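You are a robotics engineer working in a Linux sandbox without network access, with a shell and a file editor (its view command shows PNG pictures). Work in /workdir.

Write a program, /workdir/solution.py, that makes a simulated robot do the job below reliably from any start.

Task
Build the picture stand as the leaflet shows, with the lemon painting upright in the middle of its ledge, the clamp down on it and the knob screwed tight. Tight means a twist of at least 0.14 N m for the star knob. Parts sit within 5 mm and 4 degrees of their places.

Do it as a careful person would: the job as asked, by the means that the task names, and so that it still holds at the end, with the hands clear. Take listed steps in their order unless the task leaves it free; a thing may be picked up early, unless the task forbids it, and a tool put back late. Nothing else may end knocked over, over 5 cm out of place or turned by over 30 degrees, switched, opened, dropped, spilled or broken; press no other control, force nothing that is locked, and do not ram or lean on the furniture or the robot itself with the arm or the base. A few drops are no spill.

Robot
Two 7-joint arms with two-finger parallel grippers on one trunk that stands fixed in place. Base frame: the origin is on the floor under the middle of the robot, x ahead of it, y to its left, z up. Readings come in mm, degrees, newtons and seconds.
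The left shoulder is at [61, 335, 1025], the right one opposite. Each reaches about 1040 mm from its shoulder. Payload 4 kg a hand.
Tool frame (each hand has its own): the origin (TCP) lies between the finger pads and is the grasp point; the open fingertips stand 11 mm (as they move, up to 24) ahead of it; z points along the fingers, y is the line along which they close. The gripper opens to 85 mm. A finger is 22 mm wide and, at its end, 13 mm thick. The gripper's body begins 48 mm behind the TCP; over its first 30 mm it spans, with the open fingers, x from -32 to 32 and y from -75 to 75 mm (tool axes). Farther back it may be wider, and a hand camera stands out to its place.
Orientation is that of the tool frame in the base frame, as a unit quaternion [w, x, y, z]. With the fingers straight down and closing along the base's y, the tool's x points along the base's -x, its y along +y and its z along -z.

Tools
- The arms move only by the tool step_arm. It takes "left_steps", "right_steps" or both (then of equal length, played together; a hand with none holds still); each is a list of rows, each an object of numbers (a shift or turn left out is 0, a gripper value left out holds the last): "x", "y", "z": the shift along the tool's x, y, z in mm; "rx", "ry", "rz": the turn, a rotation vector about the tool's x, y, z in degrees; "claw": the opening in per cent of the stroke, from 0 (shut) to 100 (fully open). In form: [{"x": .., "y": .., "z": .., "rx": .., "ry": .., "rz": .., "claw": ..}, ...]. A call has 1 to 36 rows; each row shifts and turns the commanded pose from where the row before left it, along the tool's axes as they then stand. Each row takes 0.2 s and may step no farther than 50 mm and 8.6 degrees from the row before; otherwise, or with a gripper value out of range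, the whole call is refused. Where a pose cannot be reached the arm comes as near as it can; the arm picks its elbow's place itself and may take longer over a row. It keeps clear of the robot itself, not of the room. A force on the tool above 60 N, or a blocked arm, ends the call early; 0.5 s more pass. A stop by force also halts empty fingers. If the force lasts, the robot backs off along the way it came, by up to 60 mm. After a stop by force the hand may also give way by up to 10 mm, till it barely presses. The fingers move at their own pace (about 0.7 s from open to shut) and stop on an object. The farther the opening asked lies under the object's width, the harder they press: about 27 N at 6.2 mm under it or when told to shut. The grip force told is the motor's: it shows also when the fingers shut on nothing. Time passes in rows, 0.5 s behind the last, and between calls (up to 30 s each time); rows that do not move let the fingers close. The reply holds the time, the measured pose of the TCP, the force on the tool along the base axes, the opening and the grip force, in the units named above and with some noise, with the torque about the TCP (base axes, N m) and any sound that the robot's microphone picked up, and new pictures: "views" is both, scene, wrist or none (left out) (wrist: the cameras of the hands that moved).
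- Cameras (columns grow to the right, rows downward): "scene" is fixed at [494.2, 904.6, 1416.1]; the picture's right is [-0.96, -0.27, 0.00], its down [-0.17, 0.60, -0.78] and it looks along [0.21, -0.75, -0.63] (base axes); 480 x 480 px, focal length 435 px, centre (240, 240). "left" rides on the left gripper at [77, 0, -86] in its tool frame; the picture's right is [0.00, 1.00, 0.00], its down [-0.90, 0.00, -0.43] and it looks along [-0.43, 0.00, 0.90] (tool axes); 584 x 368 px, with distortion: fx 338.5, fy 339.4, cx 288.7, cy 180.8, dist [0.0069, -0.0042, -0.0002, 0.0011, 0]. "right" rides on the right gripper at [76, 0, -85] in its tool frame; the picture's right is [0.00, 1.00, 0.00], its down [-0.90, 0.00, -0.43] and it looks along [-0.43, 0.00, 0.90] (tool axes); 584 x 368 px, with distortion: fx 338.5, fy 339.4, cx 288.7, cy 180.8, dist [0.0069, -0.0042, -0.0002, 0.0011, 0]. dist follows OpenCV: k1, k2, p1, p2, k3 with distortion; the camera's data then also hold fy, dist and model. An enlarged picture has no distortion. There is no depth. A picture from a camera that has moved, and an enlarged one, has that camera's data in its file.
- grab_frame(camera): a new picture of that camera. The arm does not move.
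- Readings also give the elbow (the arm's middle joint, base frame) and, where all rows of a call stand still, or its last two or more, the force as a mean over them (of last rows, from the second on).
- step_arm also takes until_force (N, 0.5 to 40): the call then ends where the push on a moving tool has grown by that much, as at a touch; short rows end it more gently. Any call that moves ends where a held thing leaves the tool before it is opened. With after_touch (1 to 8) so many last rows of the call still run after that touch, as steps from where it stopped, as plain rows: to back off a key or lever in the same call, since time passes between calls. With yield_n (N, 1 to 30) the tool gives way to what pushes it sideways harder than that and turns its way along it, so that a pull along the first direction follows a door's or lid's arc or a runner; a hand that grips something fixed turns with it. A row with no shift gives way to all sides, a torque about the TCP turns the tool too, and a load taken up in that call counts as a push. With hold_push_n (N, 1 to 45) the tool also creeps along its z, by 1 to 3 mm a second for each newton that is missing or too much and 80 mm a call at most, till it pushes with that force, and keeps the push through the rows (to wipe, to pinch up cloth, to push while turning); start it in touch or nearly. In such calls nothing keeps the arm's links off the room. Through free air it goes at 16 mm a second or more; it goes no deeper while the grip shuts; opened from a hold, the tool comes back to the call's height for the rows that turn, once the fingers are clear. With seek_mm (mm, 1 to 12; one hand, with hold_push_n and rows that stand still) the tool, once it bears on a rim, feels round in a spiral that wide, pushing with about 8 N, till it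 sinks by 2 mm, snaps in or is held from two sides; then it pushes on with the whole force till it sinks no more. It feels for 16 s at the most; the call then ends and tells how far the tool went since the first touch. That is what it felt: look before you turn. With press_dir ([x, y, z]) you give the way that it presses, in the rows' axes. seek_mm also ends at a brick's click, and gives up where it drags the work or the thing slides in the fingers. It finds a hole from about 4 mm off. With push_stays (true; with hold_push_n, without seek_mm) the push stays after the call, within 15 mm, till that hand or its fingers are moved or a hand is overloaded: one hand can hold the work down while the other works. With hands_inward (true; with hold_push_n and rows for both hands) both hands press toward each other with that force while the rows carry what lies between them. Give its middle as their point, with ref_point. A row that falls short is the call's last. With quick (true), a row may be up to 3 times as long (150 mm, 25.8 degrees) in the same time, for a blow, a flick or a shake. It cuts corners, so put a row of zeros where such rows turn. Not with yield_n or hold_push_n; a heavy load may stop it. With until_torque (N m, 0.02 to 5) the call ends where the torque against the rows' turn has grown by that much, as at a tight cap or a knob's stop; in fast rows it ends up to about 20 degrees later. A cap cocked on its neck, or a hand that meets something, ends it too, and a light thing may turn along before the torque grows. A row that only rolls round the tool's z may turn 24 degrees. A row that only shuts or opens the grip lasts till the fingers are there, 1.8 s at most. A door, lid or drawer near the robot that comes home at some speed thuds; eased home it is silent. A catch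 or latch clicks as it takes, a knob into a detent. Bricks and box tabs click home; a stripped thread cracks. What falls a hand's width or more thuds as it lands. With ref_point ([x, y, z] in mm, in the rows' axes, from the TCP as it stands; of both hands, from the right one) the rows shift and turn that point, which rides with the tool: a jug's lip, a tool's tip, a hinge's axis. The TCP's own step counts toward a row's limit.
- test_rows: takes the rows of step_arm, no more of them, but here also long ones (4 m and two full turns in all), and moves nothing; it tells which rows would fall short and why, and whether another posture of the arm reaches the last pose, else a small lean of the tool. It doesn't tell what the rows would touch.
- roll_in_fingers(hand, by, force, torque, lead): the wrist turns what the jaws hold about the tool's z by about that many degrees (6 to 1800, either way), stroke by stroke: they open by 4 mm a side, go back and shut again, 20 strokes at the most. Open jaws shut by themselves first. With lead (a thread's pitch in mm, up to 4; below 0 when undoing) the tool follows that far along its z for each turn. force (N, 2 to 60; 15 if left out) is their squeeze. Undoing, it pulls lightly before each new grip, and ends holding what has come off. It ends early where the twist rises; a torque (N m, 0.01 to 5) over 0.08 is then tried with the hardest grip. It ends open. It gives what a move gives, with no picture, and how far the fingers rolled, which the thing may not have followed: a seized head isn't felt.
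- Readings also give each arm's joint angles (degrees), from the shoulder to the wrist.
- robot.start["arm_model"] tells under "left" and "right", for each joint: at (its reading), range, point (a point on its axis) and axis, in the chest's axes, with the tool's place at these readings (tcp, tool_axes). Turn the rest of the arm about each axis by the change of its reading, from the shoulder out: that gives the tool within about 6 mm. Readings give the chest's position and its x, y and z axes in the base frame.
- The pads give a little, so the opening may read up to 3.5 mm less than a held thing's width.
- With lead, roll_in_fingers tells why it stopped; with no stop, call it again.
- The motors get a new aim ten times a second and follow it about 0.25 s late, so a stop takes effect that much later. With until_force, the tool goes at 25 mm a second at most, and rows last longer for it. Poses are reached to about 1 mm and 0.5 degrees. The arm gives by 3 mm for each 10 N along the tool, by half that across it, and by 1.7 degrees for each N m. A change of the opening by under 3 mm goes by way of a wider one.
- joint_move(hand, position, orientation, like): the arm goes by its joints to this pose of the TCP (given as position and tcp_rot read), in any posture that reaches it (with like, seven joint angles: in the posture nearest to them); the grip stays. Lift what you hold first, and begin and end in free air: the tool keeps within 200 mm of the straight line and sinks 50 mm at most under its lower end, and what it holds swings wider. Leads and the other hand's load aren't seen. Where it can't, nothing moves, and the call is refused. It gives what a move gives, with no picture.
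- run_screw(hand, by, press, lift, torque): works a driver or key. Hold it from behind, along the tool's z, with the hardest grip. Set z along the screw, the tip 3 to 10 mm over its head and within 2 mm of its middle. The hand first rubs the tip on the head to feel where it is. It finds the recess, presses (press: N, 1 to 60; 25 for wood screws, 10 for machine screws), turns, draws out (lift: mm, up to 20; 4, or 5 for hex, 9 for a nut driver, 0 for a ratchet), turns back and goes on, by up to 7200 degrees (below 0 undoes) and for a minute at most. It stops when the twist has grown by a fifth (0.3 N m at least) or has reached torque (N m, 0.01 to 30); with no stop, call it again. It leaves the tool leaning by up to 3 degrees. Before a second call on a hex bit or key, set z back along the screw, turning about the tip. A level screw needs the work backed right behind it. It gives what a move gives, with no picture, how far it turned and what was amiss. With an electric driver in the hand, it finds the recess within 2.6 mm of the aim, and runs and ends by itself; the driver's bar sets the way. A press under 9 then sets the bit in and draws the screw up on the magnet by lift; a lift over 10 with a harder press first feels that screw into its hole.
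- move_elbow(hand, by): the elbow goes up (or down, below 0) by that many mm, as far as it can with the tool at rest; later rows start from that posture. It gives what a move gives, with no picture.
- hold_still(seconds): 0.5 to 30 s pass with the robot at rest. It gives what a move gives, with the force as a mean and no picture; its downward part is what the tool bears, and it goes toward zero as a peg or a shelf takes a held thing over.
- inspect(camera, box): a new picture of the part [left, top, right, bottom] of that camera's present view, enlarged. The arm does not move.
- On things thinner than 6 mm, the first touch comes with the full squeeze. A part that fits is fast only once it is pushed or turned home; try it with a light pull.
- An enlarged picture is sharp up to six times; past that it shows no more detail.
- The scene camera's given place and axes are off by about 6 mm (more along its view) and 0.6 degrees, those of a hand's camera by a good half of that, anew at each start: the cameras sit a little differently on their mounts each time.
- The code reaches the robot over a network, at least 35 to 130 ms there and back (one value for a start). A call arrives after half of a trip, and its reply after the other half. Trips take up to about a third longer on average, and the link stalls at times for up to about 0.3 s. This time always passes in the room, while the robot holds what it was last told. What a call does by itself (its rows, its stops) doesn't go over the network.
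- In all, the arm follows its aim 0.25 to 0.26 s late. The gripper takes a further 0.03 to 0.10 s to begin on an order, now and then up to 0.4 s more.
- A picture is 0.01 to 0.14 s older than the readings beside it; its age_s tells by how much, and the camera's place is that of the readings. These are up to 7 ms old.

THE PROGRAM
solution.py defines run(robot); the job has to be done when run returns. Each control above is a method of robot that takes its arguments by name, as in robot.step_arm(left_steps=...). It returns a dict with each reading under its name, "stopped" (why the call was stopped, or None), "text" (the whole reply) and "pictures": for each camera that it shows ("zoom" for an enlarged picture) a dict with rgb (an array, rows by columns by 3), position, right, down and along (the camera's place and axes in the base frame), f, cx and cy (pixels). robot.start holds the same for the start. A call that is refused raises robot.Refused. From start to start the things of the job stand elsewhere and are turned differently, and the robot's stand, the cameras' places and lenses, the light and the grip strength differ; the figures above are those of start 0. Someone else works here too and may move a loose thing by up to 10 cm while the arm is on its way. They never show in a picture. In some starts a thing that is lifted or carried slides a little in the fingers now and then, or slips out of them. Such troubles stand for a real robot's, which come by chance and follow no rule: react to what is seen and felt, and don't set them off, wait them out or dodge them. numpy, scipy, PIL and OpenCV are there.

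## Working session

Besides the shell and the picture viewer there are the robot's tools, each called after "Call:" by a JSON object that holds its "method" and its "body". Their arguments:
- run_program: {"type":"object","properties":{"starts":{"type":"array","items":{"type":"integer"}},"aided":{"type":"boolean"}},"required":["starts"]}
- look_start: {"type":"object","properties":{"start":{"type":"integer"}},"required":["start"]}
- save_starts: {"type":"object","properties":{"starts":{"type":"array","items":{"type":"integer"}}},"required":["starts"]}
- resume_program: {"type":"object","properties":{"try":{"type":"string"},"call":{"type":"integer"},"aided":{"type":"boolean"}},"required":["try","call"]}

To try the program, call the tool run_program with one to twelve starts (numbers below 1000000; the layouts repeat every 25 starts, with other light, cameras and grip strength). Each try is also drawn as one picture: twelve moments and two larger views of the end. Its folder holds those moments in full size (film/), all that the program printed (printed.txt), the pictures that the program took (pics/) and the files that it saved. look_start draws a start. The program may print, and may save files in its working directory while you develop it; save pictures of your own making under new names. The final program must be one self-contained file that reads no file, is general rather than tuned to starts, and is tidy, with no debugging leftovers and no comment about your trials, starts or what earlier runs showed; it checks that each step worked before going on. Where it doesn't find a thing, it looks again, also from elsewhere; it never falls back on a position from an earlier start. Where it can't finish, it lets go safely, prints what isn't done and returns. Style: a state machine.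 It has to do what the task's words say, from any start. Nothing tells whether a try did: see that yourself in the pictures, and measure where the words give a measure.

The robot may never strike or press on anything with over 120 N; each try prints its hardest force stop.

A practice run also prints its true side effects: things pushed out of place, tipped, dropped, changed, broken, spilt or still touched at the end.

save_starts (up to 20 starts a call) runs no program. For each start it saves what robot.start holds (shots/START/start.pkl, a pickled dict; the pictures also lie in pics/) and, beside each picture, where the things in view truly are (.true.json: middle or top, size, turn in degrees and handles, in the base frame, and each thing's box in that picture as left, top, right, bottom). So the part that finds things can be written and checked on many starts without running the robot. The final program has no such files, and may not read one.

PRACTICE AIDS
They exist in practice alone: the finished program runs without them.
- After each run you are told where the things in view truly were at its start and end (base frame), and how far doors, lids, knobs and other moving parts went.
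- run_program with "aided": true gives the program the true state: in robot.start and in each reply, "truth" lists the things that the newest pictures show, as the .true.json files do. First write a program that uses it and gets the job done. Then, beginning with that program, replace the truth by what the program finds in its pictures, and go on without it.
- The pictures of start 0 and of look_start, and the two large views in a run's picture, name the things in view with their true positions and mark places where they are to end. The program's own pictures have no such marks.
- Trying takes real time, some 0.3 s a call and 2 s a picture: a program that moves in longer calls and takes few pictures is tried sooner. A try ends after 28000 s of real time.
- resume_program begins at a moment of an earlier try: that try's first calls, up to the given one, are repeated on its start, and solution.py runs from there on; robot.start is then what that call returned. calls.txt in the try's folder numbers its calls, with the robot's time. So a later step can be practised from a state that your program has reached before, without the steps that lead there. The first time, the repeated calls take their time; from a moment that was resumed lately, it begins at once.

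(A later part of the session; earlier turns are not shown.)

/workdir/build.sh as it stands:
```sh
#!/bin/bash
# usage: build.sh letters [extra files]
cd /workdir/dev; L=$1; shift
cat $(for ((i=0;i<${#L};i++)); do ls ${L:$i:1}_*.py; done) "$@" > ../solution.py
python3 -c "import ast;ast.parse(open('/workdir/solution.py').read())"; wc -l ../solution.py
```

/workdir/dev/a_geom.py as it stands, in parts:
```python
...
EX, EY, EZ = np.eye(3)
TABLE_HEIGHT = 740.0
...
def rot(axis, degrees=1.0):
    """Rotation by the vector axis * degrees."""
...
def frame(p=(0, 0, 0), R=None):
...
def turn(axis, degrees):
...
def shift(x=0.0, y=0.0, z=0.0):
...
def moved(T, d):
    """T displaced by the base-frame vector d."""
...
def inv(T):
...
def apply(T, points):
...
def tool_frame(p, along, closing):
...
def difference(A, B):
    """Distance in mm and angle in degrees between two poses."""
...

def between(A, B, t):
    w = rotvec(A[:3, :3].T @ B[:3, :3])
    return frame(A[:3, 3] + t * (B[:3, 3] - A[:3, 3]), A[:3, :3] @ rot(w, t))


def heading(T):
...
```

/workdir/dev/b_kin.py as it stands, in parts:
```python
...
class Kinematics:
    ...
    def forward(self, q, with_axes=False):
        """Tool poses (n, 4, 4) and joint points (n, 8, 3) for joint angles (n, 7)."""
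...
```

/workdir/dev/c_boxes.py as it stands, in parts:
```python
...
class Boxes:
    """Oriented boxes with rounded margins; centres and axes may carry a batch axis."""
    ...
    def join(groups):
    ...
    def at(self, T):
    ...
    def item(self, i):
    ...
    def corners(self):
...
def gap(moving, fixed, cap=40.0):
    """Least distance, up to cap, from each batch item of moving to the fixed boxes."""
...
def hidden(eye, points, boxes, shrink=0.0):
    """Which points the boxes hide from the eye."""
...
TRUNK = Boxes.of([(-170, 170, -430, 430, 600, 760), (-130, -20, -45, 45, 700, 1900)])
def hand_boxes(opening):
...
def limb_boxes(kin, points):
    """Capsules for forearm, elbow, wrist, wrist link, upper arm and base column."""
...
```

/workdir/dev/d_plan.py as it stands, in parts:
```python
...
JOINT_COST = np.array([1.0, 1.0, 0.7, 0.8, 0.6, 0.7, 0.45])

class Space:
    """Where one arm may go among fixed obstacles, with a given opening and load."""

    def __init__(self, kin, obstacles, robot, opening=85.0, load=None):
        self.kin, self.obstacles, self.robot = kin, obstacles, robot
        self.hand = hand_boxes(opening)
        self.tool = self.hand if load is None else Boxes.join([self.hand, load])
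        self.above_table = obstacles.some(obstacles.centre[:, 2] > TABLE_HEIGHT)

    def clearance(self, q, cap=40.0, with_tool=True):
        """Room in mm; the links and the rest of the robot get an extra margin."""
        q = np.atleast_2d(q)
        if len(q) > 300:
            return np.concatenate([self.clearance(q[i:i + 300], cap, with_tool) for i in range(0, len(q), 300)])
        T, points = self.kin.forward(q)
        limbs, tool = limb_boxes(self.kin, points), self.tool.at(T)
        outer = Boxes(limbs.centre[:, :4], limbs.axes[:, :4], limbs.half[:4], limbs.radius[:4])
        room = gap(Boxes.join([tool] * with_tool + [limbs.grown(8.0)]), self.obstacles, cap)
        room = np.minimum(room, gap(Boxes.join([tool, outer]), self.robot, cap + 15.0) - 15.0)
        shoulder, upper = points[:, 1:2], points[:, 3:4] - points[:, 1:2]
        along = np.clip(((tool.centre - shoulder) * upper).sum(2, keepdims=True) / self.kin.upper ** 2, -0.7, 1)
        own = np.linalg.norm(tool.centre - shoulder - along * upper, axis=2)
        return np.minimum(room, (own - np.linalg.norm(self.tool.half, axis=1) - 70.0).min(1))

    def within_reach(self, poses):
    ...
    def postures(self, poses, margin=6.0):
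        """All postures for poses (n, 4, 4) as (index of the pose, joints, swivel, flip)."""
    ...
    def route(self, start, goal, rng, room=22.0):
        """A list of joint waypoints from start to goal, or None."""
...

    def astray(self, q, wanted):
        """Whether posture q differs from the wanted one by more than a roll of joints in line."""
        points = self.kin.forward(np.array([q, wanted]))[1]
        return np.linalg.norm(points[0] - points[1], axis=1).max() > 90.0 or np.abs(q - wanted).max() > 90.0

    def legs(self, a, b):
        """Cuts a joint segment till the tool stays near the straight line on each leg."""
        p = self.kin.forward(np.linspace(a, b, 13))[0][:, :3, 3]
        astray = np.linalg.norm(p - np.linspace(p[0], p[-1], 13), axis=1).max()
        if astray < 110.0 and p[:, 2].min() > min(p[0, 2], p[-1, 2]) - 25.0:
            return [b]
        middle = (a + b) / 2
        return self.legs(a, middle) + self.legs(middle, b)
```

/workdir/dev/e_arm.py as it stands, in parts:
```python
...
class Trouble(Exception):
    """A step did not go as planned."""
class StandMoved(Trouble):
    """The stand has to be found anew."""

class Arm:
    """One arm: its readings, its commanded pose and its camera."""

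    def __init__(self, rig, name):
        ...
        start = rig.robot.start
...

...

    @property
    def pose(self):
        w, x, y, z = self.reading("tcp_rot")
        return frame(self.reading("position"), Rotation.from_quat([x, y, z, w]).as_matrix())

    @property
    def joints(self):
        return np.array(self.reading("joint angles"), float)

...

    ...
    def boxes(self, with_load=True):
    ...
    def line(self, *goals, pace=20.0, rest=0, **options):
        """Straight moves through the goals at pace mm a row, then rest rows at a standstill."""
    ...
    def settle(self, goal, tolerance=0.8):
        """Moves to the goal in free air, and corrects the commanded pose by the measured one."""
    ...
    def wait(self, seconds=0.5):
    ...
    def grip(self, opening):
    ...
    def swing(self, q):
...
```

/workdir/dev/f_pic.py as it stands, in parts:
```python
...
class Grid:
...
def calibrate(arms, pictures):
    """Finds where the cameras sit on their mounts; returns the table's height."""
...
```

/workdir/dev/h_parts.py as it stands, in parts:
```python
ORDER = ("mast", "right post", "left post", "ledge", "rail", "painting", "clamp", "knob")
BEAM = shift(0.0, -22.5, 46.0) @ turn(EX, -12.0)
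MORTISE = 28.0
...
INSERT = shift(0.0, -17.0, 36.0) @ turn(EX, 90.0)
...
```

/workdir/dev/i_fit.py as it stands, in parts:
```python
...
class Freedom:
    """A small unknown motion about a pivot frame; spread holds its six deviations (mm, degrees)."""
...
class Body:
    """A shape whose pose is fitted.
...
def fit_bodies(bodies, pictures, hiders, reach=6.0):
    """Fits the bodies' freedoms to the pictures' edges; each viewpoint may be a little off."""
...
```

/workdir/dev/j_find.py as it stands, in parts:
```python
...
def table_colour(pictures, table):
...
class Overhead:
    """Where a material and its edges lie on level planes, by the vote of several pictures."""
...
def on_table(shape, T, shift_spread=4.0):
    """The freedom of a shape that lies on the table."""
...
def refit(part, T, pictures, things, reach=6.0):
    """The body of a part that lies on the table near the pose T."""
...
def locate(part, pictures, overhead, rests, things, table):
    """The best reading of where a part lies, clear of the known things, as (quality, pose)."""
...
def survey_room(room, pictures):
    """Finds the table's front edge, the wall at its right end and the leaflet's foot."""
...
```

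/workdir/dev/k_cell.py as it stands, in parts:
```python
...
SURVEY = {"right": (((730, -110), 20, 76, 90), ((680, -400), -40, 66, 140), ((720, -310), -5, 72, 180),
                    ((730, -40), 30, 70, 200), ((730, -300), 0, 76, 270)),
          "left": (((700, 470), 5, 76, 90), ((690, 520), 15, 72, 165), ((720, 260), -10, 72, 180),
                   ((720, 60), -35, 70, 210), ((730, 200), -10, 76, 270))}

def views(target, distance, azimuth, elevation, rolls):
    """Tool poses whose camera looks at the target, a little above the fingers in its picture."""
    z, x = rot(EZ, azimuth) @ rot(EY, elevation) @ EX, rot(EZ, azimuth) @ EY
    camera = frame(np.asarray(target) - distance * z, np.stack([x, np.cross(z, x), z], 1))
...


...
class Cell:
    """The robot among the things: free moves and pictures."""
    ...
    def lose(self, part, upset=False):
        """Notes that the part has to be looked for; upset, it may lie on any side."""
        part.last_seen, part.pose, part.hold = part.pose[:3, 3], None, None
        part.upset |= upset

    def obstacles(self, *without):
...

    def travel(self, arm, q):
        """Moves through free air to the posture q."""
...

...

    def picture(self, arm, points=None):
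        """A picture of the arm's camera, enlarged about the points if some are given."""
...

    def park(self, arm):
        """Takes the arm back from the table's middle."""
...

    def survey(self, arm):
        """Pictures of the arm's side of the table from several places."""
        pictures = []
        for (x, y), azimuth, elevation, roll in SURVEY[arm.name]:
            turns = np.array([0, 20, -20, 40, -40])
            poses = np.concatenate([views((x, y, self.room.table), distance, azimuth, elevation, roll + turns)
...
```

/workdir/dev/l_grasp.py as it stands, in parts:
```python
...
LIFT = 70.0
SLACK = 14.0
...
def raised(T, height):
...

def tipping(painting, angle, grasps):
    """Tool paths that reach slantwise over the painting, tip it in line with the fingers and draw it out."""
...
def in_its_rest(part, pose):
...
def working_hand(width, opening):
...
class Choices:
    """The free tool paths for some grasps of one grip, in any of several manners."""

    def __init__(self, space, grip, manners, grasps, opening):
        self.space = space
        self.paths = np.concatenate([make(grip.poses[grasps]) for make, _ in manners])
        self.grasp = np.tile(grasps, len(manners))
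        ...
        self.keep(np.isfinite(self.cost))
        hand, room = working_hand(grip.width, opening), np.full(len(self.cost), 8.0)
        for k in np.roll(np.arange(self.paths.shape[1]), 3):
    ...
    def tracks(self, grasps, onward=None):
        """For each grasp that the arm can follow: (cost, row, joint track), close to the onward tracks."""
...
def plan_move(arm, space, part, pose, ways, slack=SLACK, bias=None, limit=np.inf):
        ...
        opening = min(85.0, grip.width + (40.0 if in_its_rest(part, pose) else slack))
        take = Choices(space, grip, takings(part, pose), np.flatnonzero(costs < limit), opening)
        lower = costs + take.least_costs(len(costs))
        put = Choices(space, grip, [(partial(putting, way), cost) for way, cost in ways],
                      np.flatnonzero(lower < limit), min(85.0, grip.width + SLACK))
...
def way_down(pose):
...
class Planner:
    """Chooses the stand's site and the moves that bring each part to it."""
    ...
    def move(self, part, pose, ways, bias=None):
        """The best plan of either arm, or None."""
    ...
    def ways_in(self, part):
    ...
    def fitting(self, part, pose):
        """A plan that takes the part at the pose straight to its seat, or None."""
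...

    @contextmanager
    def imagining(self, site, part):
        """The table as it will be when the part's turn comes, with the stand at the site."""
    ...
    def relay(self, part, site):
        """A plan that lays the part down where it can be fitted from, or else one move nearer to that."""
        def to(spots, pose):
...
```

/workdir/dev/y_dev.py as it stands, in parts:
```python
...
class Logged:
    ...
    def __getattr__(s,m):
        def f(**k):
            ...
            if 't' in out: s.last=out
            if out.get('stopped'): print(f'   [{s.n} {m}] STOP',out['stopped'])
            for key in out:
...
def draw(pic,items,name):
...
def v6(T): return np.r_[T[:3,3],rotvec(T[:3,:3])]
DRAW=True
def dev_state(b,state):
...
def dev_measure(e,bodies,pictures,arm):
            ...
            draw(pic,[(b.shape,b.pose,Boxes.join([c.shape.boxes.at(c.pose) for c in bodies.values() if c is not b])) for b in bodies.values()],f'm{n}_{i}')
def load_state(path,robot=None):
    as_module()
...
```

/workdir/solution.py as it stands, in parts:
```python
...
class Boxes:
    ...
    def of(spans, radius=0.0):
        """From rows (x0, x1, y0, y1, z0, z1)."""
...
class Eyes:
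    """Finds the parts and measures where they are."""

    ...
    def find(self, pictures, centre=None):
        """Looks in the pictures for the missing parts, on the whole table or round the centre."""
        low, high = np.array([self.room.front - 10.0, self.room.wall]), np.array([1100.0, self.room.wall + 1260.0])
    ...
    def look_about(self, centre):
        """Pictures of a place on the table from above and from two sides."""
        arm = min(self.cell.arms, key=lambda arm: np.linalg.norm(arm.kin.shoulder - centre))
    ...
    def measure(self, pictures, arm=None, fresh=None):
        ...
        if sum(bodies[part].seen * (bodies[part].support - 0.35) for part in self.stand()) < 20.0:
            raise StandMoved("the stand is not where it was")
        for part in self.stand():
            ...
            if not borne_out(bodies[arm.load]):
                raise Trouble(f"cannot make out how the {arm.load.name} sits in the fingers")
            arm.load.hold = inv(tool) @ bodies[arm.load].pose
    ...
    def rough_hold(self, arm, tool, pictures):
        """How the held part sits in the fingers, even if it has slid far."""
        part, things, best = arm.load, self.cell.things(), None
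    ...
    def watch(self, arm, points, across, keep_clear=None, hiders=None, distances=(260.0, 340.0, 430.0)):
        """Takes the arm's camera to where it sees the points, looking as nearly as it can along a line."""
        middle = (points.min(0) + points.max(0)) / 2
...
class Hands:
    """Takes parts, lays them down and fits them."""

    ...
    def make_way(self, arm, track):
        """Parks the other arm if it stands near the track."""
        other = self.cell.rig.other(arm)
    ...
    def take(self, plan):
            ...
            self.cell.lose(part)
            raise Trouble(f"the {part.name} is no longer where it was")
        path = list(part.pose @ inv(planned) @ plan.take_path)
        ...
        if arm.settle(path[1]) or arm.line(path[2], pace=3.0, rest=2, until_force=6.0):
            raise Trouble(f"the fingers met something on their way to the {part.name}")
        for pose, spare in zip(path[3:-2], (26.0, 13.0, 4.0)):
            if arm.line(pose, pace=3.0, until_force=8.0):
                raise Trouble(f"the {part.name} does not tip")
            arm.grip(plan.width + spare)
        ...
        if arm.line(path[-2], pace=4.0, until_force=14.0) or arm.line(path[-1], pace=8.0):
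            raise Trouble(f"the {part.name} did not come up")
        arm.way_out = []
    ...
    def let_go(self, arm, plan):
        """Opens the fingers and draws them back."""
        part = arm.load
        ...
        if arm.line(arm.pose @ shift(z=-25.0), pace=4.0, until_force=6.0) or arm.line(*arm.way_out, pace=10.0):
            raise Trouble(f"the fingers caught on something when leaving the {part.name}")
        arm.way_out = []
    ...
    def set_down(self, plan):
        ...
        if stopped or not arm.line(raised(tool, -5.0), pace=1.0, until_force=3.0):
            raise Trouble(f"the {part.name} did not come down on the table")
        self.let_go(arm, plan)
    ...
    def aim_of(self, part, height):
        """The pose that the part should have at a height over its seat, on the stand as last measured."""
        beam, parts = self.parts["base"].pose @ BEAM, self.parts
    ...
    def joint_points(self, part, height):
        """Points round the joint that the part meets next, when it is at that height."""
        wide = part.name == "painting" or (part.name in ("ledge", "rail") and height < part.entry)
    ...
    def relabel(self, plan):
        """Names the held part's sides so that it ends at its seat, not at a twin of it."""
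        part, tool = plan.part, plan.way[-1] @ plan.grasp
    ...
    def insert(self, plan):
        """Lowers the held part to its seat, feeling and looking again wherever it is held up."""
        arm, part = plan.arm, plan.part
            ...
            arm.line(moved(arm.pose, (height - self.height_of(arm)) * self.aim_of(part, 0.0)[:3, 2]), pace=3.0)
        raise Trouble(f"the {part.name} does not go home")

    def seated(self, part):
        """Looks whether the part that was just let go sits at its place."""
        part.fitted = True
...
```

```bash
cd /workdir/dev; python3 - <<'E'
def sub(p,a,b,n=1):
    s=open(p).read(); assert s.count(a)>=1,(p,a); open(p,'w').write(s.replace(a,b,n))
# loads stay over the table
sub('d_plan.py','''        self.above_table = obstacles.some(obstacles.centre[:, 2] > TABLE_HEIGHT)
''','''        self.above_table = obstacles.some(obstacles.centre[:, 2] > TABLE_HEIGHT)
        self.brink = -np.inf
''')
sub('d_plan.py','''    """Where one arm may go among fixed obstacles, with a given opening and load."""
''','''    """Where one arm may go among fixed obstacles, with a given opening and load.

    The brink is the least x that the tool should keep to.
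    """
''')
sub('d_plan.py','''        shoulder, upper = points[:, 1:2]''','''        room = np.minimum(room, 0.4 * (T[:, 0, 3] - self.brink))
        shoulder, upper = points[:, 1:2]''')
s=open('k_cell.py').read()
a=s.index('    def travel(self'); b=s.index('    def picture(self')
s=s[:a]+'''    def way_to(self, arm, q):
        """Joint waypoints to the posture q, or None; a load stays over the table if it can."""
        space = self.space(arm)
        for space.brink in ([self.room.front] if arm.load else []) + [-np.inf]:
            path = space.route(arm.joints, q, self.rng)
            if path:
                return [leg for a, b in zip([arm.joints] + path, path) for leg in space.legs(a, b)]
        return None

    def reach(self, arm, q):
        """Moves through free air to the posture q; tells whether there was a way."""
        for _ in range(3):
            way = self.way_to(arm, q)
            if way is None:
                return False
            for leg in way:
                stopped = arm.swing(leg)
                if stopped:
                    raise Trouble(f"the {arm.name} arm was stopped on its way: {stopped}")
                if np.abs(arm.joints - leg).max() > 25.0 and astray(arm.kin, arm.joints, leg):
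                    break
            else:
                return True
        return False

    def travel(self, arm, q):
        """Reaches the posture q, with the other arm parked first if need be."""
        if not self.reach(arm, q):
            self.park(self.rig.other(arm), swept(arm, np.linspace(arm.joints, q, 4)))
            if not self.reach(arm, q):
                raise Trouble(f"no free way for the {arm.name} arm")

    def go_to_any(self, arm, poses, costs=0.0, keep_clear=None):
        """Travels to the best of the poses; tells whether one could be reached."""
        space, costs = self.space(arm), np.broadcast_to(costs, len(poses))
        if keep_clear is not None:
            space.robot = Boxes.join([space.robot, keep_clear])
        near = np.flatnonzero(space.within_reach(poses))
        near, failed = near[np.argsort(costs[near])], []
        for some in np.split(near, np.arange(150, len(near), 150)):
            index, q, swivel, _ = space.postures(poses[some], 8.0)
            cost = (costs[some][index] + 0.25 * np.abs(swivel)
                    + 0.4 * np.linalg.norm((q - arm.joints) * JOINT_COST, axis=1))
            for batch in np.split(q[np.argsort(cost)], np.arange(300, len(q), 300)):
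                for goal in batch[space.clearance(batch) >= 25.0] if len(batch) else ():
                    if all(np.abs(goal - other).max() > 40.0 for other in failed):
                        if self.reach(arm, goal):
                            return True
                        failed.append(goal)
                    if len(failed) == 2:
                        return False
        return False

'''+s[b:]
a=s.index('    def park(self'); b=s.index('    def survey(self')
s=s[:a]+'''    def park(self, arm, keep_clear=None):
        """Takes the arm back from the table's middle, unless it holds a part."""
        side = 1.0 if arm.name == "left" else -1.0
        poses = np.array([tool_frame((x, side * y, z), rot(EY, -lean) @ -EZ, rot(EZ, roll) @ EY)
                          for x, y, z in RESTING_PLACES for lean in (0, 25, 60) for roll in range(0, 360, 45)])
        costs = np.repeat(25.0 * np.arange(len(RESTING_PLACES)), 24)
        return not arm.load and (self.go_to_any(arm, poses, costs, keep_clear) or self.go_to_any(arm, poses, costs))

'''+s[b:]
s=s.replace('''    def survey(self, arm):
        """Pictures of the arm's side of the table from several places."""
        pictures = []
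        for (x, y), azimuth, elevation, roll in SURVEY[arm.name]:
''','''    def survey(self, arm, variety=0.0):
        """Pictures of the arm's side of the table from several places; variety scatters them."""
        pictures = []
        for (x, y), azimuth, elevation, roll in SURVEY[arm.name]:
            x, y, azimuth = (x, y, azimuth) + variety * self.rng.uniform(-1.0, 1.0, 3) * (80.0, 60.0, 30.0)
''')
s=s.replace('''

def views(''','''RESTING_PLACES = ((400, 300, 1090), (340, 270, 1150), (420, 330, 1300), (380, 520, 1150))


def swept(arm, track, opening=85.0):
    """Boxes of the arm at the postures of a track."""
    tools, points = arm.kin.forward(track[np.unique(np.linspace(0, len(track) - 1, 4).astype(int))])
    limbs = limb_boxes(arm.kin, points)
    return Boxes.join([limbs.item(i) for i in range(len(tools))] + [hand_boxes(opening).at(T) for T in tools])


def views(''',1)
s=s.replace('''        part.last_seen, part.pose, part.hold = part.pose[:3, 3], None, None
        part.upset |= upset
''','''        part.last_seen, part.pose, part.hold = apply(part.pose, part.shape.middle), None, None
        part.upset |= upset
''')
open('k_cell.py','w').write(s)
s=open('d_plan.py').read()
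a=s.index('    def astray(self'); b=s.index('    def legs(self')
s=s[:a]+s[b:]
s=s.replace('''

class Space:''','''

def astray(kin, q, wanted):
    """Whether posture q differs from the wanted one by more than a roll of joints in line."""
    points = kin.forward(np.array([q, wanted]))[1]
    return np.linalg.norm(points[0] - points[1], axis=1).max() > 90.0 or np.abs(q - wanted).max() > 90.0


class Space:''',1)
open('d_plan.py','w').write(s)

# planner: onward plans
sub('l_grasp.py','''    def __init__(self, space, grip, manners, grasps, opening):
        self.space = space
        self.paths = np.concatenate([make(grip.poses[grasps]) for make, _ in manners])''','''    def __init__(self, space, poses, width, manners, grasps, opening):
        self.space = space
        self.paths = np.concatenate([make(poses[grasps]) for make, _ in manners])''')
sub('l_grasp.py','working_hand(grip.width, opening), np.full','working_hand(width, opening), np.full')
sub('l_grasp.py','Choices(space, grip, takings','Choices(space, grip.poses, grip.width, takings')
sub('l_grasp.py','Choices(space, grip, [(partial','Choices(space, grip.poses, grip.width, [(partial')
sub('l_grasp.py','''    @contextmanager
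''','''    def onward(self, plan, ways):
        """Plans the rest of a move anew for the part as it now sits in the fingers; tells whether it could."""
        arm, grasp = plan.arm, inv(plan.part.hold)
        space, found = Space(arm.kin, self.cell.obstacles(), TRUNK), []
        for way, cost in ways:
            put = Choices(space, grasp[None], plan.width, [(partial(putting, way), cost)], [0], plan.width + SLACK)
            found += [(total, way, track) for total, _, track in put.tracks([0], {0: (0, 0, [arm.joints])}).values()]
        if found:
            plan.grasp, (_, plan.way, plan.put_track) = grasp, min(found, key=lambda f: f[0])
        return bool(found)

    @contextmanager
''')
E
cat > m_eyes.py <<'E'
# ------------------------------------------------------ watching the work

FOUND = 0.38
FINDING_ORDER = ("base", "painting", "ledge", "mast", "rail", "right post", "left post", "clamp", "knob", "block")
PLAY = (0.4, 0.6, 0.4, 0.7, 0.5, 0.7)
UNSURE = (3.0, 3.0, 5.0, 2.0, 2.0, 2.0)
IN_FINGERS = (4.0, 0.4, 4.0, 0.4, 4.0, 0.4)


def borne_out(body):
    return body.seen > 25.0 and body.support > 0.42 and body.weakest > 0.25


class Eyes:
    """Finds the parts and measures where they are."""

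    def __init__(self, cell):
        self.cell, self.parts, self.room = cell, cell.parts, cell.room

    def free_arms(self):
        return [arm for arm in self.cell.arms if not arm.load]

    def survey(self, variety=0.0):
        pictures = []
        for arm in self.free_arms()[::-1]:
            self.cell.park(self.cell.rig.other(arm))
            pictures += self.cell.survey(arm, variety)
        return pictures

    def learn_room(self, pictures):
        self.room.table = calibrate(self.cell.arms, pictures)
        for arm in self.cell.arms:
            arm.table_colour = table_colour([p for p in pictures if p.arm is arm], self.room.table)
        survey_room(self.room, pictures)

    def missing(self):
        return [self.parts[name] for name in FINDING_ORDER if self.parts[name].pose is None]

    def find(self, pictures, centre=None):
        """Looks in the pictures for the missing parts, on the whole table or round the centre."""
        low, high = np.array([self.room.front - 10.0, self.room.wall]), np.array([1100.0, self.room.wall + 1260.0])
        if centre is not None:
            centre = np.clip(centre[:2], low, high)
            low, high = np.maximum(low, centre - 260.0), np.minimum(high, centre + 260.0)
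        grid, overheads, hiders = Grid(low[0], high[0], low[1], high[1], 2.5), {}, self.cell.things()
        for part in self.missing():
            if part.fitted:
                continue
            if part.material not in overheads:
                overheads[part.material] = Overhead(pictures, grid, part.material, hiders)
            quality, pose = locate(part, pictures, overheads[part.material], part.rests[:1 + 9 * part.upset],
                                   self.cell.things(), self.room.table)
            if quality > FOUND:
                part.pose = pose
                if in_its_rest(part, pose):
                    self.parts["rest"].pose = pose @ shift(z=-6.0)
                if part.name == "base":
                    for member in self.stand()[1:]:
                        member.pose = pose @ BEAM @ member.seat

    def look_about(self, centre):
        """Pictures of a place on the table from above and from two sides."""
        arm = min(self.free_arms(), key=lambda arm: np.linalg.norm(arm.kin.shoulder - centre))
        self.cell.park(self.cell.rig.other(arm))
        target, pictures = np.r_[centre[:2], self.room.table], []
        for azimuth, elevation in ((0.0, 80.0), (50.0, 62.0), (-50.0, 62.0)):
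            offsets = list(itertools.product((0.0, 70.0, 140.0), (0.0, -20.0, 20.0), (0.0, -10.0, -20.0, -30.0)))
            poses = [views(target, 400.0 + d, azimuth + a, elevation + e, np.arange(0.0, 360.0, 45.0))
                     for d, a, e in offsets]
            costs = np.repeat(np.abs(offsets) @ (0.3, 1.0, 2.0), 8)
            if self.cell.go_to_any(arm, np.concatenate(poses), costs):
                pictures.append(self.cell.picture(arm))
        return pictures

    def confirm(self, part, pictures, enough=25.0):
        """Refits a part that lies on the table; false if enough of it should show but it isn't there."""
        body = refit(part, part.pose, pictures, self.cell.things(part))
        dev_confirm(self, part, body, pictures)  # DEV
        if borne_out(body):
            part.pose = body.pose
        return borne_out(body) or body.seen < enough

    def review(self, pictures):
        """Notes which of the loose parts in view are no longer at their places."""
        for part in self.parts.values():
            loose = part.pose is not None and part.hold is None and not part.fitted and part.name in FINDING_ORDER
            if loose and not self.confirm(part, pictures, 4.0 * part.shape.size):
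                self.cell.lose(part)

    def stand(self):
        return [self.parts["base"]] + [self.parts[name] for name in ORDER if self.parts[name].fitted]

    def measure(self, pictures, arm=None, fresh=()):
        """Refits the stand and what the arm holds. Returns each part's body; fresh parts were just let go."""
        base, *members = self.stand()
        slide = on_table(base.shape, base.pose)
        bodies = {base: Body(base.shape, base.pose, slide)}
        for part in members:
            bodies[part] = Body(part.shape, part.pose, slide, Freedom(part.pose, UNSURE if part in fresh else PLAY))
        if arm:
            tool = next((p.tool for p in pictures if p.arm is arm), arm.pose)
            bodies[arm.load] = Body(arm.load.shape, tool @ self.rough_hold(arm, tool, pictures), Freedom(tool, IN_FINGERS))
        fit_bodies(list(bodies.values()), pictures, self.cell.things(*bodies), 5.0)
        dev_measure(self, bodies, pictures, arm)  # DEV
        if sum(bodies[part].seen * (bodies[part].support - 0.35) for part in self.stand()) < 20.0:
            raise StandMoved("the stand is not where it was")
        for part in self.stand():
            part.pose = bodies[part].pose
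        if arm:
            if not borne_out(bodies[arm.load]):
                raise BadHold(f"cannot make out how the {arm.load.name} sits in the fingers")
            arm.load.hold = inv(tool) @ bodies[arm.load].pose
        return bodies

    def rough_hold(self, arm, tool, pictures):
        """How the held part sits in the fingers, even if it has slid far."""
        part, things, best = arm.load, self.cell.things(), None
        slides = sorted(itertools.product((0.0, -10.0, 10.0), (0.0, -10.0, 10.0), (0, -7, 7, -14, 14, -24, 24)),
                        key=np.linalg.norm)
        for x, z, angle in slides:
            body = Body(part.shape, tool @ shift(x, 0.0, z) @ turn(EY, angle) @ part.hold, Freedom(tool, IN_FINGERS))
            fit_bodies([body], pictures, things, 8.0)
            if best is None or body.support + body.weakest > best.support + best.weakest + 0.05:
                best = body
            if borne_out(best) and best.support + best.weakest > 1.1:
                break
        return inv(tool) @ best.pose

    def watch(self, arm, points, across, keep_clear=None, distances=(260.0, 340.0, 430.0)):
        """Takes the arm's camera to where it sees the points, looking as nearly as it can along a line."""
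        middle = (points.min(0) + points.max(0)) / 2
        size = np.linalg.norm(points - middle, axis=1).max()
        hiders = Boxes.join([self.cell.things()] + ([] if keep_clear is None else [keep_clear]))
        rolls, poses, costs = np.arange(0.0, 360.0, 45.0), [], []
        for azimuth, elevation in itertools.product(np.arange(-180.0, 180.0, 15.0), (10.0, 25.0, 40.0, 55.0, 70.0)):
            direction = rot(EZ, azimuth) @ rot(EY, elevation) @ EX
            covered = hidden(middle - 330.0 * direction, points - 4.0 * direction, hiders, 1.0).mean()
            for distance in distances:
                poses.append(views(middle, distance, azimuth, elevation, rolls))
                costs.append(np.full(len(rolls), 200.0 * covered + 90.0 * (1.0 - abs(direction @ across))
                                     + 0.1 * distance + 300.0 * max(0.0, size / distance - 0.45)))
        return self.cell.go_to_any(arm, np.concatenate(poses), np.concatenate(costs), keep_clear)


E
cat > n_hands.py <<'E'
# ------------------------------------------------------------ handling parts

NUDGES = ((0, 0, 0), (0, 0, 0), (0, -1.5, 0), (0, 1.5, 0), (1.5, 0, 0), (-1.5, 0, 0), (0, 0, 1.0), (0, 0, -1.0))
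ON_THE_MAST = ("ledge", "rail", "clamp")
TENON_TOP = 18.0


class Hands:
    """Takes parts, lays them down and fits them."""

    def __init__(self, cell, eyes):
        self.cell, self.eyes, self.parts = cell, eyes, cell.parts

    def make_way(self, arm, track):
        """Parks the other arm if it stands near the track."""
        other, sweep = self.cell.rig.other(arm), swept(arm, track)
        if gap(other.boxes().at(np.eye(4)[None]), sweep, 60.0)[0] < 60.0:
            self.cell.park(other, sweep)

    def check_grip(self, plan):
        if not plan.width - 4.5 < plan.arm.opening < plan.width + 4.5:
            raise BadHold(f"the fingers stand at {plan.arm.opening:.0f} mm on the {plan.part.name}")

    def approach(self, plan):
        """Brings the open fingers round the part; returns the rest of the tool's path."""
        arm, part, planned = plan.arm, plan.part, plan.part.pose
        self.make_way(arm, plan.take_track)
        self.cell.travel(arm, plan.take_track[0])
        arm.grip(plan.opening)
        arm.way_out = [arm.pose]
        for k in (1, 2):
            self.still_there(part, arm)
            path = part.pose @ inv(planned) @ plan.take_path
            if arm.line(path[k], pace=4.0, rest=2, until_force=6.0):
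                self.cell.lose(part)
                raise Trouble(f"the fingers met something on their way to the {part.name}")
        self.still_there(part, arm)
        return part.pose @ inv(planned) @ plan.take_path[2:]

    def still_there(self, part, arm):
        if not self.eyes.confirm(part, [self.cell.picture(arm)]):
            self.cell.lose(part)
            raise Trouble(f"the {part.name} is no longer where it was")

    def take(self, plan):
        arm, part = plan.arm, plan.part
        path = self.approach(plan)
        if difference(arm.pose, path[0])[0] > 0.8:
            arm.line(path[0], pace=2.0, until_force=6.0)
        for pose, spare in zip(path[1:-2], (26.0, 13.0, 4.0)):
            if arm.line(pose, pace=3.0, until_force=8.0):
                raise Trouble(f"the {part.name} does not tip")
            arm.grip(plan.width + spare)
        arm.grip(0.0)
        self.check_grip(plan)
        arm.load, part.hold, arm.way_out = part, inv(plan.grasp), list(path[-2:])
        if arm.line(path[-2], pace=4.0, until_force=16.0) or arm.line(path[-1], pace=8.0):
            raise Trouble(f"the {part.name} did not come up")
        arm.way_out = []
        self.check_grip(plan)

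    def let_go(self, plan):
        """Opens the fingers and draws them back."""
        arm, part = plan.arm, plan.part
        part.pose, part.hold, arm.load = arm.pose @ part.hold, None, None
        arm.way_out = [arm.pose @ shift(z=-60.0)]
        arm.grip(plan.width + SLACK)
        if arm.line(arm.pose @ shift(z=-25.0), pace=4.0, until_force=6.0) or arm.line(*arm.way_out, pace=10.0):
            raise Trouble(f"the fingers caught on something when leaving the {part.name}")
        arm.way_out = []

    def back_out(self, plan):
        """After a trouble: notes a part that has left the fingers, and takes the hand into free air."""
        arm, part = plan.arm, plan.part
        arm.wait(1.0)
        if arm.load and arm.opening < plan.width - 4.5:
            part.pose, arm.load = arm.pose @ part.hold, None
            self.cell.lose(part, upset=True)
            arm.way_out = [arm.pose @ shift(z=-60.0)] if arm.way_out else []
        if arm.way_out and not arm.load and arm.opening < plan.opening - 3.0:
            arm.grip(plan.opening)
        way, arm.way_out, arm.aim = arm.way_out, [], arm.pose
        if way:
            arm.line(*way, pace=4.0, until_force=15.0)

    def sights(self, plan):
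        """The points that the other hand's camera should have in view while the part is put in place."""
        part = plan.part
        if not plan.fits:
            return np.concatenate([part.shape.boxes.at(T).corners() for T in (plan.way[0], plan.way[-1])])
        sides = np.array(list(itertools.product((-1, 1), (-1, 1), (0, 1)))) * (32.0, 22.0, 25.0)
        return np.concatenate([apply(self.aim_of(part, h), sides) for h in (2.0, part.entry + 8.0)]
                              + [self.joint_points(part, part.entry / 2)])

    def bring(self, plan):
        """Brings the held part to the start of its way, with the other hand's camera watching."""
        arm, eye = plan.arm, self.cell.rig.other(plan.arm)
        watch = partial(self.eyes.watch, eye, self.sights(plan), (plan.way[-1] @ plan.grasp)[:3, 1],
                        swept(arm, plan.put_track, plan.width + SLACK))
        watching = watch() and eye.pose[:3, 3].tolist()
        if not watching:
            self.make_way(arm, plan.put_track)
        elif plan.fits:
            self.eyes.measure([self.cell.picture(eye)])
        self.cell.travel(arm, plan.put_track[0])
        self.check_grip(plan)
        if not watching or np.linalg.norm(eye.pose[:3, 3] - watching) > 20.0:
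            watch()

    def set_down(self, plan):
        arm, part, place = plan.arm, plan.part, plan.way[-1]
        part.hold = self.eyes.rough_hold(arm, arm.pose, [self.cell.picture(a) for a in self.cell.arms])
        self.check_slide(plan)
        tool, arm.way_out = place @ inv(part.hold), [arm.pose]
        arm.settle(raised(tool, LIFT - 5.0))
        stopped = arm.line(raised(tool, 6.0), pace=4.0, until_force=5.0)
        if stopped or not arm.line(raised(tool, -5.0), pace=1.0, until_force=3.0):
            raise Trouble(f"the {part.name} did not come down on the table")
        self.check_grip(plan)
        self.let_go(plan)
        part.pose = place
        if not self.eyes.confirm(part, [self.cell.picture(a) for a in self.cell.arms]):
            self.cell.lose(part, upset=True)

    def put_back(self, plan):
        """Lowers the part, however it sits in the fingers, where it was taken from."""
        arm = plan.arm
        self.make_way(arm, plan.take_track)
        self.cell.travel(arm, plan.take_track[-1])
        arm.way_out = [arm.pose]
        arm.line(raised(arm.pose, -LIFT - 12.0), pace=2.0, until_force=4.0)
        self.let_go(plan)
        self.cell.lose(plan.part, upset=True)

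    def check_slide(self, plan):
        distance, angle = difference(inv(plan.part.hold), plan.grasp)
        if distance > 9.0 or angle > 7.0:
            raise Trouble(f"the {plan.part.name} has slid in the fingers")

    def aim_of(self, part, height):
        """The pose that the part should have at a height over its seat, on the stand as last measured."""
        beam, parts = self.parts["base"].pose @ BEAM, self.parts
        if part.name == "knob":
            return parts["clamp"].pose @ INSERT @ shift(z=height)
        if part.name == "painting":
            ledge = frame(parts["ledge"].pose[:3, 3], beam[:3, :3])
            yaw = heading(inv(beam) @ parts["ledge"].pose)
            return ledge @ turn(EZ, yaw) @ part.seat @ shift(0.0, -np.interp(height, (12, 30), (0.4, 4.0)), height)
        if part.name not in ON_THE_MAST:
            return beam @ part.seat @ shift(z=height)
        mast = parts["mast"].pose @ shift(z=MORTISE)
        mast = mast @ turn(EZ, -heading(inv(beam) @ mast))
        if part.name == "ledge":
            mast = between(beam, mast, np.interp(height, (170.0, 230.0), (0.0, 1.0)))
        aim = mast @ part.seat @ shift(z=height)
        if part.name == "rail" and height < 40.0:
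            right, left = (apply(inv(aim) @ parts[name].pose, 181.0 * EZ) for name in ("right post", "left post"))
            yaw = np.degrees(np.arctan2(*(right - left)[1::-1]))
            aim = aim @ shift(*(right + left)[:2] / 2) @ turn(EZ, yaw)
        return aim

    def joint_points(self, part, height):
        """Points round the joint that the part meets next, when it is at that height."""
        wide = part.name == "painting" or (part.name in ("ledge", "rail") and height < part.entry)
        x = 112.0 if wide else 34.0
        return apply(self.aim_of(part, height), list(itertools.product((-x, x), (-22.0, 22.0), (-35.0, 30.0))))

    def height_of(self, arm):
        part = arm.load
        return (inv(self.aim_of(part, 0.0)) @ arm.pose @ part.hold)[2, 3]

    def look_at_joint(self, arm):
        eye = self.cell.rig.other(arm)
        points = self.joint_points(arm.load, self.height_of(arm))
        self.eyes.measure([self.cell.picture(arm), self.cell.picture(eye), self.cell.picture(eye, points)], arm)

    def relabel(self, plan):
        """Names the held part's sides so that it ends at its seat, not at a twin of it."""
        part, tool = plan.part, plan.way[-1] @ plan.grasp
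        seat = self.parts["base"].pose @ BEAM @ part.seat
        twin = min(part.twins, key=lambda twin: difference(tool @ part.hold @ twin, seat)[1])
        part.hold, plan.grasp, plan.way = part.hold @ twin, inv(twin) @ plan.grasp, [T @ twin for T in plan.way]

    def insert(self, plan):
        """Lowers the held part to its seat, feeling and looking again wherever it is held up."""
        arm, part = plan.arm, plan.part
        self.relabel(plan)
        self.look_at_joint(arm)
        self.check_slide(plan)
        height, misses = part.entry + 9.0, 0
        arm.way_out = [arm.pose]
        while misses < len(NUDGES):
            def tool(h):
                x, y, yaw = NUDGES[misses]
                return self.aim_of(part, h) @ shift(x, y) @ turn(EZ, yaw) @ inv(part.hold)

            if height > part.entry:
                arm.settle(tool(height))
            self.look_at_joint(arm)
            arm.way_out = [tool(part.entry + 9.0), tool(part.entry + 32.0)]
            arm.settle(tool(height))
            goal = TENON_TOP + 9.0 if part.name == "rail" and height > 40.0 else -4.0
            stopped = arm.line(*(tool(h) for h in np.linspace(height, goal, 7)[1:]), pace=1.8, until_force=7.0)
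            self.check_grip(plan)
            print("    at", part.name, round(self.height_of(arm), 1), bool(stopped), arm.force)  # DEV
            if goal > 0.0 and not stopped:
                height = goal
                continue
            if self.height_of(arm) < 3.0:
                self.look_at_joint(arm)
                if self.height_of(arm) < 2.0:
                    return
            misses += 1
            height = min(self.height_of(arm) + 9.0, part.entry + 9.0)
            arm.line(moved(arm.pose, (height - self.height_of(arm)) * self.aim_of(part, 0.0)[:3, 2]), pace=3.0)
        raise Trouble(f"the {part.name} does not go home")

    def seated(self, part):
        """Looks whether the part that was just let go sits at its place."""
        part.fitted = True
        body = self.eyes.measure([self.cell.picture(arm) for arm in self.cell.arms], fresh=[part])[part]
        distance, angle = difference(part.pose, self.parts["base"].pose @ BEAM @ part.seat)
        print("    seated", part.name, round(distance, 1), round(angle, 1))  # DEV
        return borne_out(body) and distance < 5.0 and angle < 4.0


E
cat > o_main.py <<'E'
# -------------------------------------------------------- the state machine

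PATIENCE = 14


class Builder:
    """Each state does one step of the job, checks it and returns the next state."""

    def __init__(self, robot):
        self.cell = Cell(robot)
        self.parts = self.cell.parts
        self.eyes, self.planner = Eyes(self.cell), Planner(self.cell)
        self.hands = Hands(self.cell, self.eyes)
        self.site = self.plan = None
        self.awkward, self.troubles = [], []

    def work(self, state):
        while state:
            dev_state(self, state)  # DEV
            try:
                state = state()
            except Trouble as trouble:
                print(f"Trouble: {trouble}")
                self.troubles.append(trouble)
                state = self.recover if len(self.troubles) < PATIENCE else self.give_up

    def survey(self):
        pictures = self.eyes.survey(float(bool(self.troubles)))
        self.eyes.learn_room(pictures)
        self.eyes.find(pictures)
        return self.search

    def search(self):
        """Looks for what is missing: round where it was, then all over the table."""
        eyes, room = self.eyes, self.cell.room
        room.clutter = max(room.clutter, 60.0 * bool(eyes.missing()))
        for part in eyes.missing():
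            if part.pose is None and part.last_seen is not None:
                pictures = eyes.look_about(part.last_seen)
                eyes.review(pictures)
                eyes.find(pictures, part.last_seen)
        for variety in (0.5, 1.0, 1.0):
            if eyes.missing():
                pictures = eyes.survey(variety)
                eyes.review(pictures)
                for part in eyes.missing():
                    part.upset = True
                eyes.find(pictures)
        if any(part.name != "block" for part in eyes.missing()):
            print("Cannot find the " + " and the ".join(part.name for part in eyes.missing()))
            return self.give_up
        room.clutter = 0.0
        if self.plan and self.plan.arm.load:
            return self.choose_way
        return self.choose_site if self.site is None else self.choose_move

    def choose_site(self):
        self.site, self.awkward = self.planner.choose_site()
        return self.choose_move

    def choose_move(self):
        base, planner = self.parts["base"], self.planner
        part = next((self.parts[name] for name in ORDER if not self.parts[name].fitted), None)
        if part is None:
            return self.finish
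        if self.awkward:
            plan = planner.relay(self.awkward[-1], self.site)
        elif part.name == "mast" and not near(base.pose, self.site, 10.0, 4.0):
            plan = planner.move(base, base.pose, [(way_down(self.site), 0.0)])
        else:
            plan = planner.fitting(part, part.pose) or planner.relay(part, base.pose)
        if plan is None:
            print(f"No way to go on with the {part.name}")
            return self.give_up
        self.plan = plan
        return self.take

    def take(self):
        self.hands.take(self.plan)
        return self.carry

    def choose_way(self):
        plan = self.plan
        ways = self.planner.ways_in(plan.part) if plan.fits else [(plan.way, 0.0)]
        return self.carry if self.planner.onward(plan, ways) else self.put_back

    def carry(self):
        self.hands.bring(self.plan)
        if not self.plan.fits:
            return self.set_down
        return self.start_thread if self.plan.part.name == "knob" else self.insert

    def set_down(self):
        self.hands.set_down(self.plan)
        if self.plan.part in self.awkward:
            self.awkward.remove(self.plan.part)
        return self.search

    def put_back(self):
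        self.hands.put_back(self.plan)
        return self.search

    def insert(self):
        self.hands.insert(self.plan)
        self.hands.let_go(self.plan)
        if not self.hands.seated(self.plan.part):
            print("NOT SEATED")
        return self.choose_move

    def start_thread(self):
        return None

    def recover(self):
        if self.cell.arms[0].table_colour is None:
            return self.survey
        trouble, plan = self.troubles[-1], self.plan
        if plan:
            self.hands.back_out(plan)
        if isinstance(trouble, StandMoved):
            self.cell.lose(self.parts["base"])
        if plan and plan.arm.load and isinstance(trouble, BadHold):
            return self.put_back
        return self.search

    def finish(self):
        return None

    def give_up(self):
        print("GIVE UP")
        return None


E
python3 - <<'E'
def sub(p,a,b,n=1):
    s=open(p).read(); assert s.count(a)>=1,(p,a); open(p,'w').write(s.replace(a,b,n))
sub('e_arm.py','''class Arm:''','''class BadHold(Trouble):
    """The part has to be taken anew."""


class Arm:''')
sub('a_geom.py','''def between(''','''def near(A, B, distance, angle):
    return bool(np.all(np.array(difference(A, B)) < (distance, angle)))


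def between(''')
sub('y_dev.py','def load_state(','''def dev_confirm(e,part,body,pictures):
    n=e.cell.rig.robot.n
    print(f"    [{n}] confirm", part.name, round(body.seen), round(body.support, 2), round(body.weakest, 2), v6(inv(part.pose) @ body.pose).round(1))
    if DRAW and not borne_out(body) and body.seen>25:
        for i,pic in enumerate(pictures): draw(pic,[(part.shape,body.pose,e.cell.things(part))],f'c{n}_{part.name.replace(" ","")}_{i}')
def load_state(''')
sub('y_dev.py',"if out.get('stopped'): print(f'   [{s.n} {m}] STOP',out['stopped'])","if out.get('stopped') and 'as much as was asked' not in out['stopped']: print(f'   [{s.n} {m}] STOP',out['stopped'])")
E
grep -n "\bnear\b" *.py | grep -v '"""' | cut -c1-120
```

```text
a_geom.py:74:def near(A, B, distance, angle):
c_boxes.py:62:    near = np.clip(t, -hb, hb)
c_boxes.py:64:        own = t + np.einsum("ki,kij->kj", np.clip(np.einsum("kij,kj->ki", A, near - t), -ha, ha), A)
c_boxes.py:65:        near = np.clip(own, -hb, hb)
c_boxes.py:68:    axes = np.concatenate([A, eye, crossed, (own - near)[:, None]], 1)
d_plan.py:69:    def tracks(self, paths, near=None):
d_plan.py:84:        if near is not None:
d_plan.py:85:            cost += 0.05 * np.linalg.norm((q - near[index]) * JOINT_COST, axis=1)
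k_cell.py:37:            near = np.percentile(local[:, 0], 8)
k_cell.py:38:            fits.append(((np.abs(local[:, 0] - near) < 6.0).sum(), angle, near))
k_cell.py:39:        count, angle, near = max(fits)
k_cell.py:42:            along = local[local[:, 0] < near + 15.0, 1]
k_cell.py:43:            self.leaflet = turn(EZ, angle) @ shift(near - 5.0, (along.min() + along.max()) / 2)
k_cell.py:119:        near = np.flatnonzero(space.within_reach(poses))
k_cell.py:120:        near, failed = near[np.argsort(costs[near])], []
k_cell.py:121:        for some in np.split(near, np.arange(150, len(near), 150)):
l_grasp.py:116:        near = np.array([onward[g][2][0] for g in self.grasp[rows]]) if onward else None
l_grasp.py:118:        for i, cost, track in self.space.tracks(self.paths[rows], near):
o_main.py:68:        elif part.name == "mast" and not near(base.pose, self.site, 10.0, 4.0):
```

```bash
cd /workdir/dev; python3 - <<'E'
def sub(p,a,b,n=1):
    s=open(p).read(); assert s.count(a)>=1,(p,a); open(p,'w').write(s.replace(a,b,n))
sub('a_geom.py','def near(','def close_to(')
sub('o_main.py','not near(','not close_to(')
sub('m_eyes.py','''        grid, overheads, hiders = Grid(low[0], high[0], low[1], high[1], 2.5), {}, self.cell.things()
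        for part in self.missing():
            if part.fitted:
                continue
''','''        grid, overheads = Grid(low[0], high[0], low[1], high[1], 2.5), {}
        adrift = self.stand() if self.parts["base"].pose is None else []
        hiders = self.cell.things(*adrift)
        for part in self.missing():
''')
sub('m_eyes.py','''                                   self.cell.things(), self.room.table)''','''                                   self.cell.things(*adrift), self.room.table)''')
sub('n_hands.py','''        watch = partial(self.eyes.watch, eye, self.sights(plan), (plan.way[-1] @ plan.grasp)[:3, 1],
                        swept(arm, plan.put_track, plan.width + SLACK))
''','''        tool, sweep = plan.way[-1] @ plan.grasp, swept(arm, plan.put_track, plan.width + SLACK)
        across = tool[:3, 1]
        if plan.fits and plan.part.name == "knob":
            across, sweep = self.parts["base"].pose[:3, 0], Boxes.join([sweep, ROLLING_HAND.at(tool)])
        watch = partial(self.eyes.watch, eye, self.sights(plan), across, sweep)
''')
sub('n_hands.py','''TENON_TOP = 18.0
''','''TENON_TOP = 18.0
ROLLING_HAND = Boxes.of([(-60, 60, -60, 60, -160, -100)], 45.0)
THREAD = 10.0
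FINGERS_OFF_CLAMP = 27.5
''')
sub('n_hands.py','''    def seated(self''','''    def on_axis(self, arm, height, roll=0.0):
        """The tool pose that holds the knob in line with the insert, rolled on from how it is now."""
        aim = self.aim_of(arm.load, height)
        return aim @ turn(EZ, heading(inv(aim) @ arm.pose @ arm.load.hold) - roll) @ inv(arm.load.hold)

    def start_thread(self, plan):
        """Sets the knob's stud into the insert and turns it till the thread has taken."""
        arm, knob = plan.arm, plan.part
        self.look_at_joint(arm)
        self.check_slide(plan)
        arm.way_out = [arm.pose]
        for attempt in range(4):
            back = np.linspace(0.0, -160.0 - arm.roll, 16)
            arm.line(*(self.on_axis(arm, 14.0, roll) for roll in back))
            arm.way_out = [arm.pose]
            for height in (8.0, 3.0):
                arm.settle(self.on_axis(arm, height), 0.6)
                self.look_at_joint(arm)
            arm.settle(self.on_axis(arm, 2.5), 0.5)
            stopped = arm.line(self.on_axis(arm, -4.0), pace=0.4, until_force=2.5)
            print("    touch", bool(stopped), round(self.height_of(arm), 1), arm.force)  # DEV
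            self.look_at_joint(arm)
            arm.rig.robot.verbose = True  # DEV
            height = self.height_of(arm)
            for half in range(2):
                arm.line(*(self.on_axis(arm, self.height_of(arm), roll) for roll in np.linspace(0, 160.0, 28)[1:]),
                         hold_push_n=3.0)
            print("    turned", round(self.height_of(arm), 1), arm.force)  # DEV
            self.look_at_joint(arm)
            held = arm.line(arm.pose @ shift(z=-3.0), pace=0.3, until_force=2.5)
            print("    pull", bool(held), round(self.height_of(arm), 1), arm.force)  # DEV
            arm.rig.robot.verbose = False  # DEV
            self.look_at_joint(arm)
            return

    def seated(self''')
sub('e_arm.py','''    @property
    def opening(self):''','''    @property
    def roll(self):
        """The last joint's angle, counted the way that drives a screw in."""
        return self.joints[6] * self.kin.sign[6] * self.kin.tool[2, 2]

    @property
    def opening(self):''')
sub('o_main.py','''    def start_thread(self):
        return None
''','''    def start_thread(self):
        self.hands.start_thread(self.plan)
        return self.tighten

    def tighten(self):
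        return None
''')
E
cd ..; ./build.sh abcdefghijklmno y_dev.py; python3 -m pyflakes solution.py 2>&1 | head; rm -f dev/RESUME
```

```text
2571 ../solution.py
python3.13: No module named pyflakes
```

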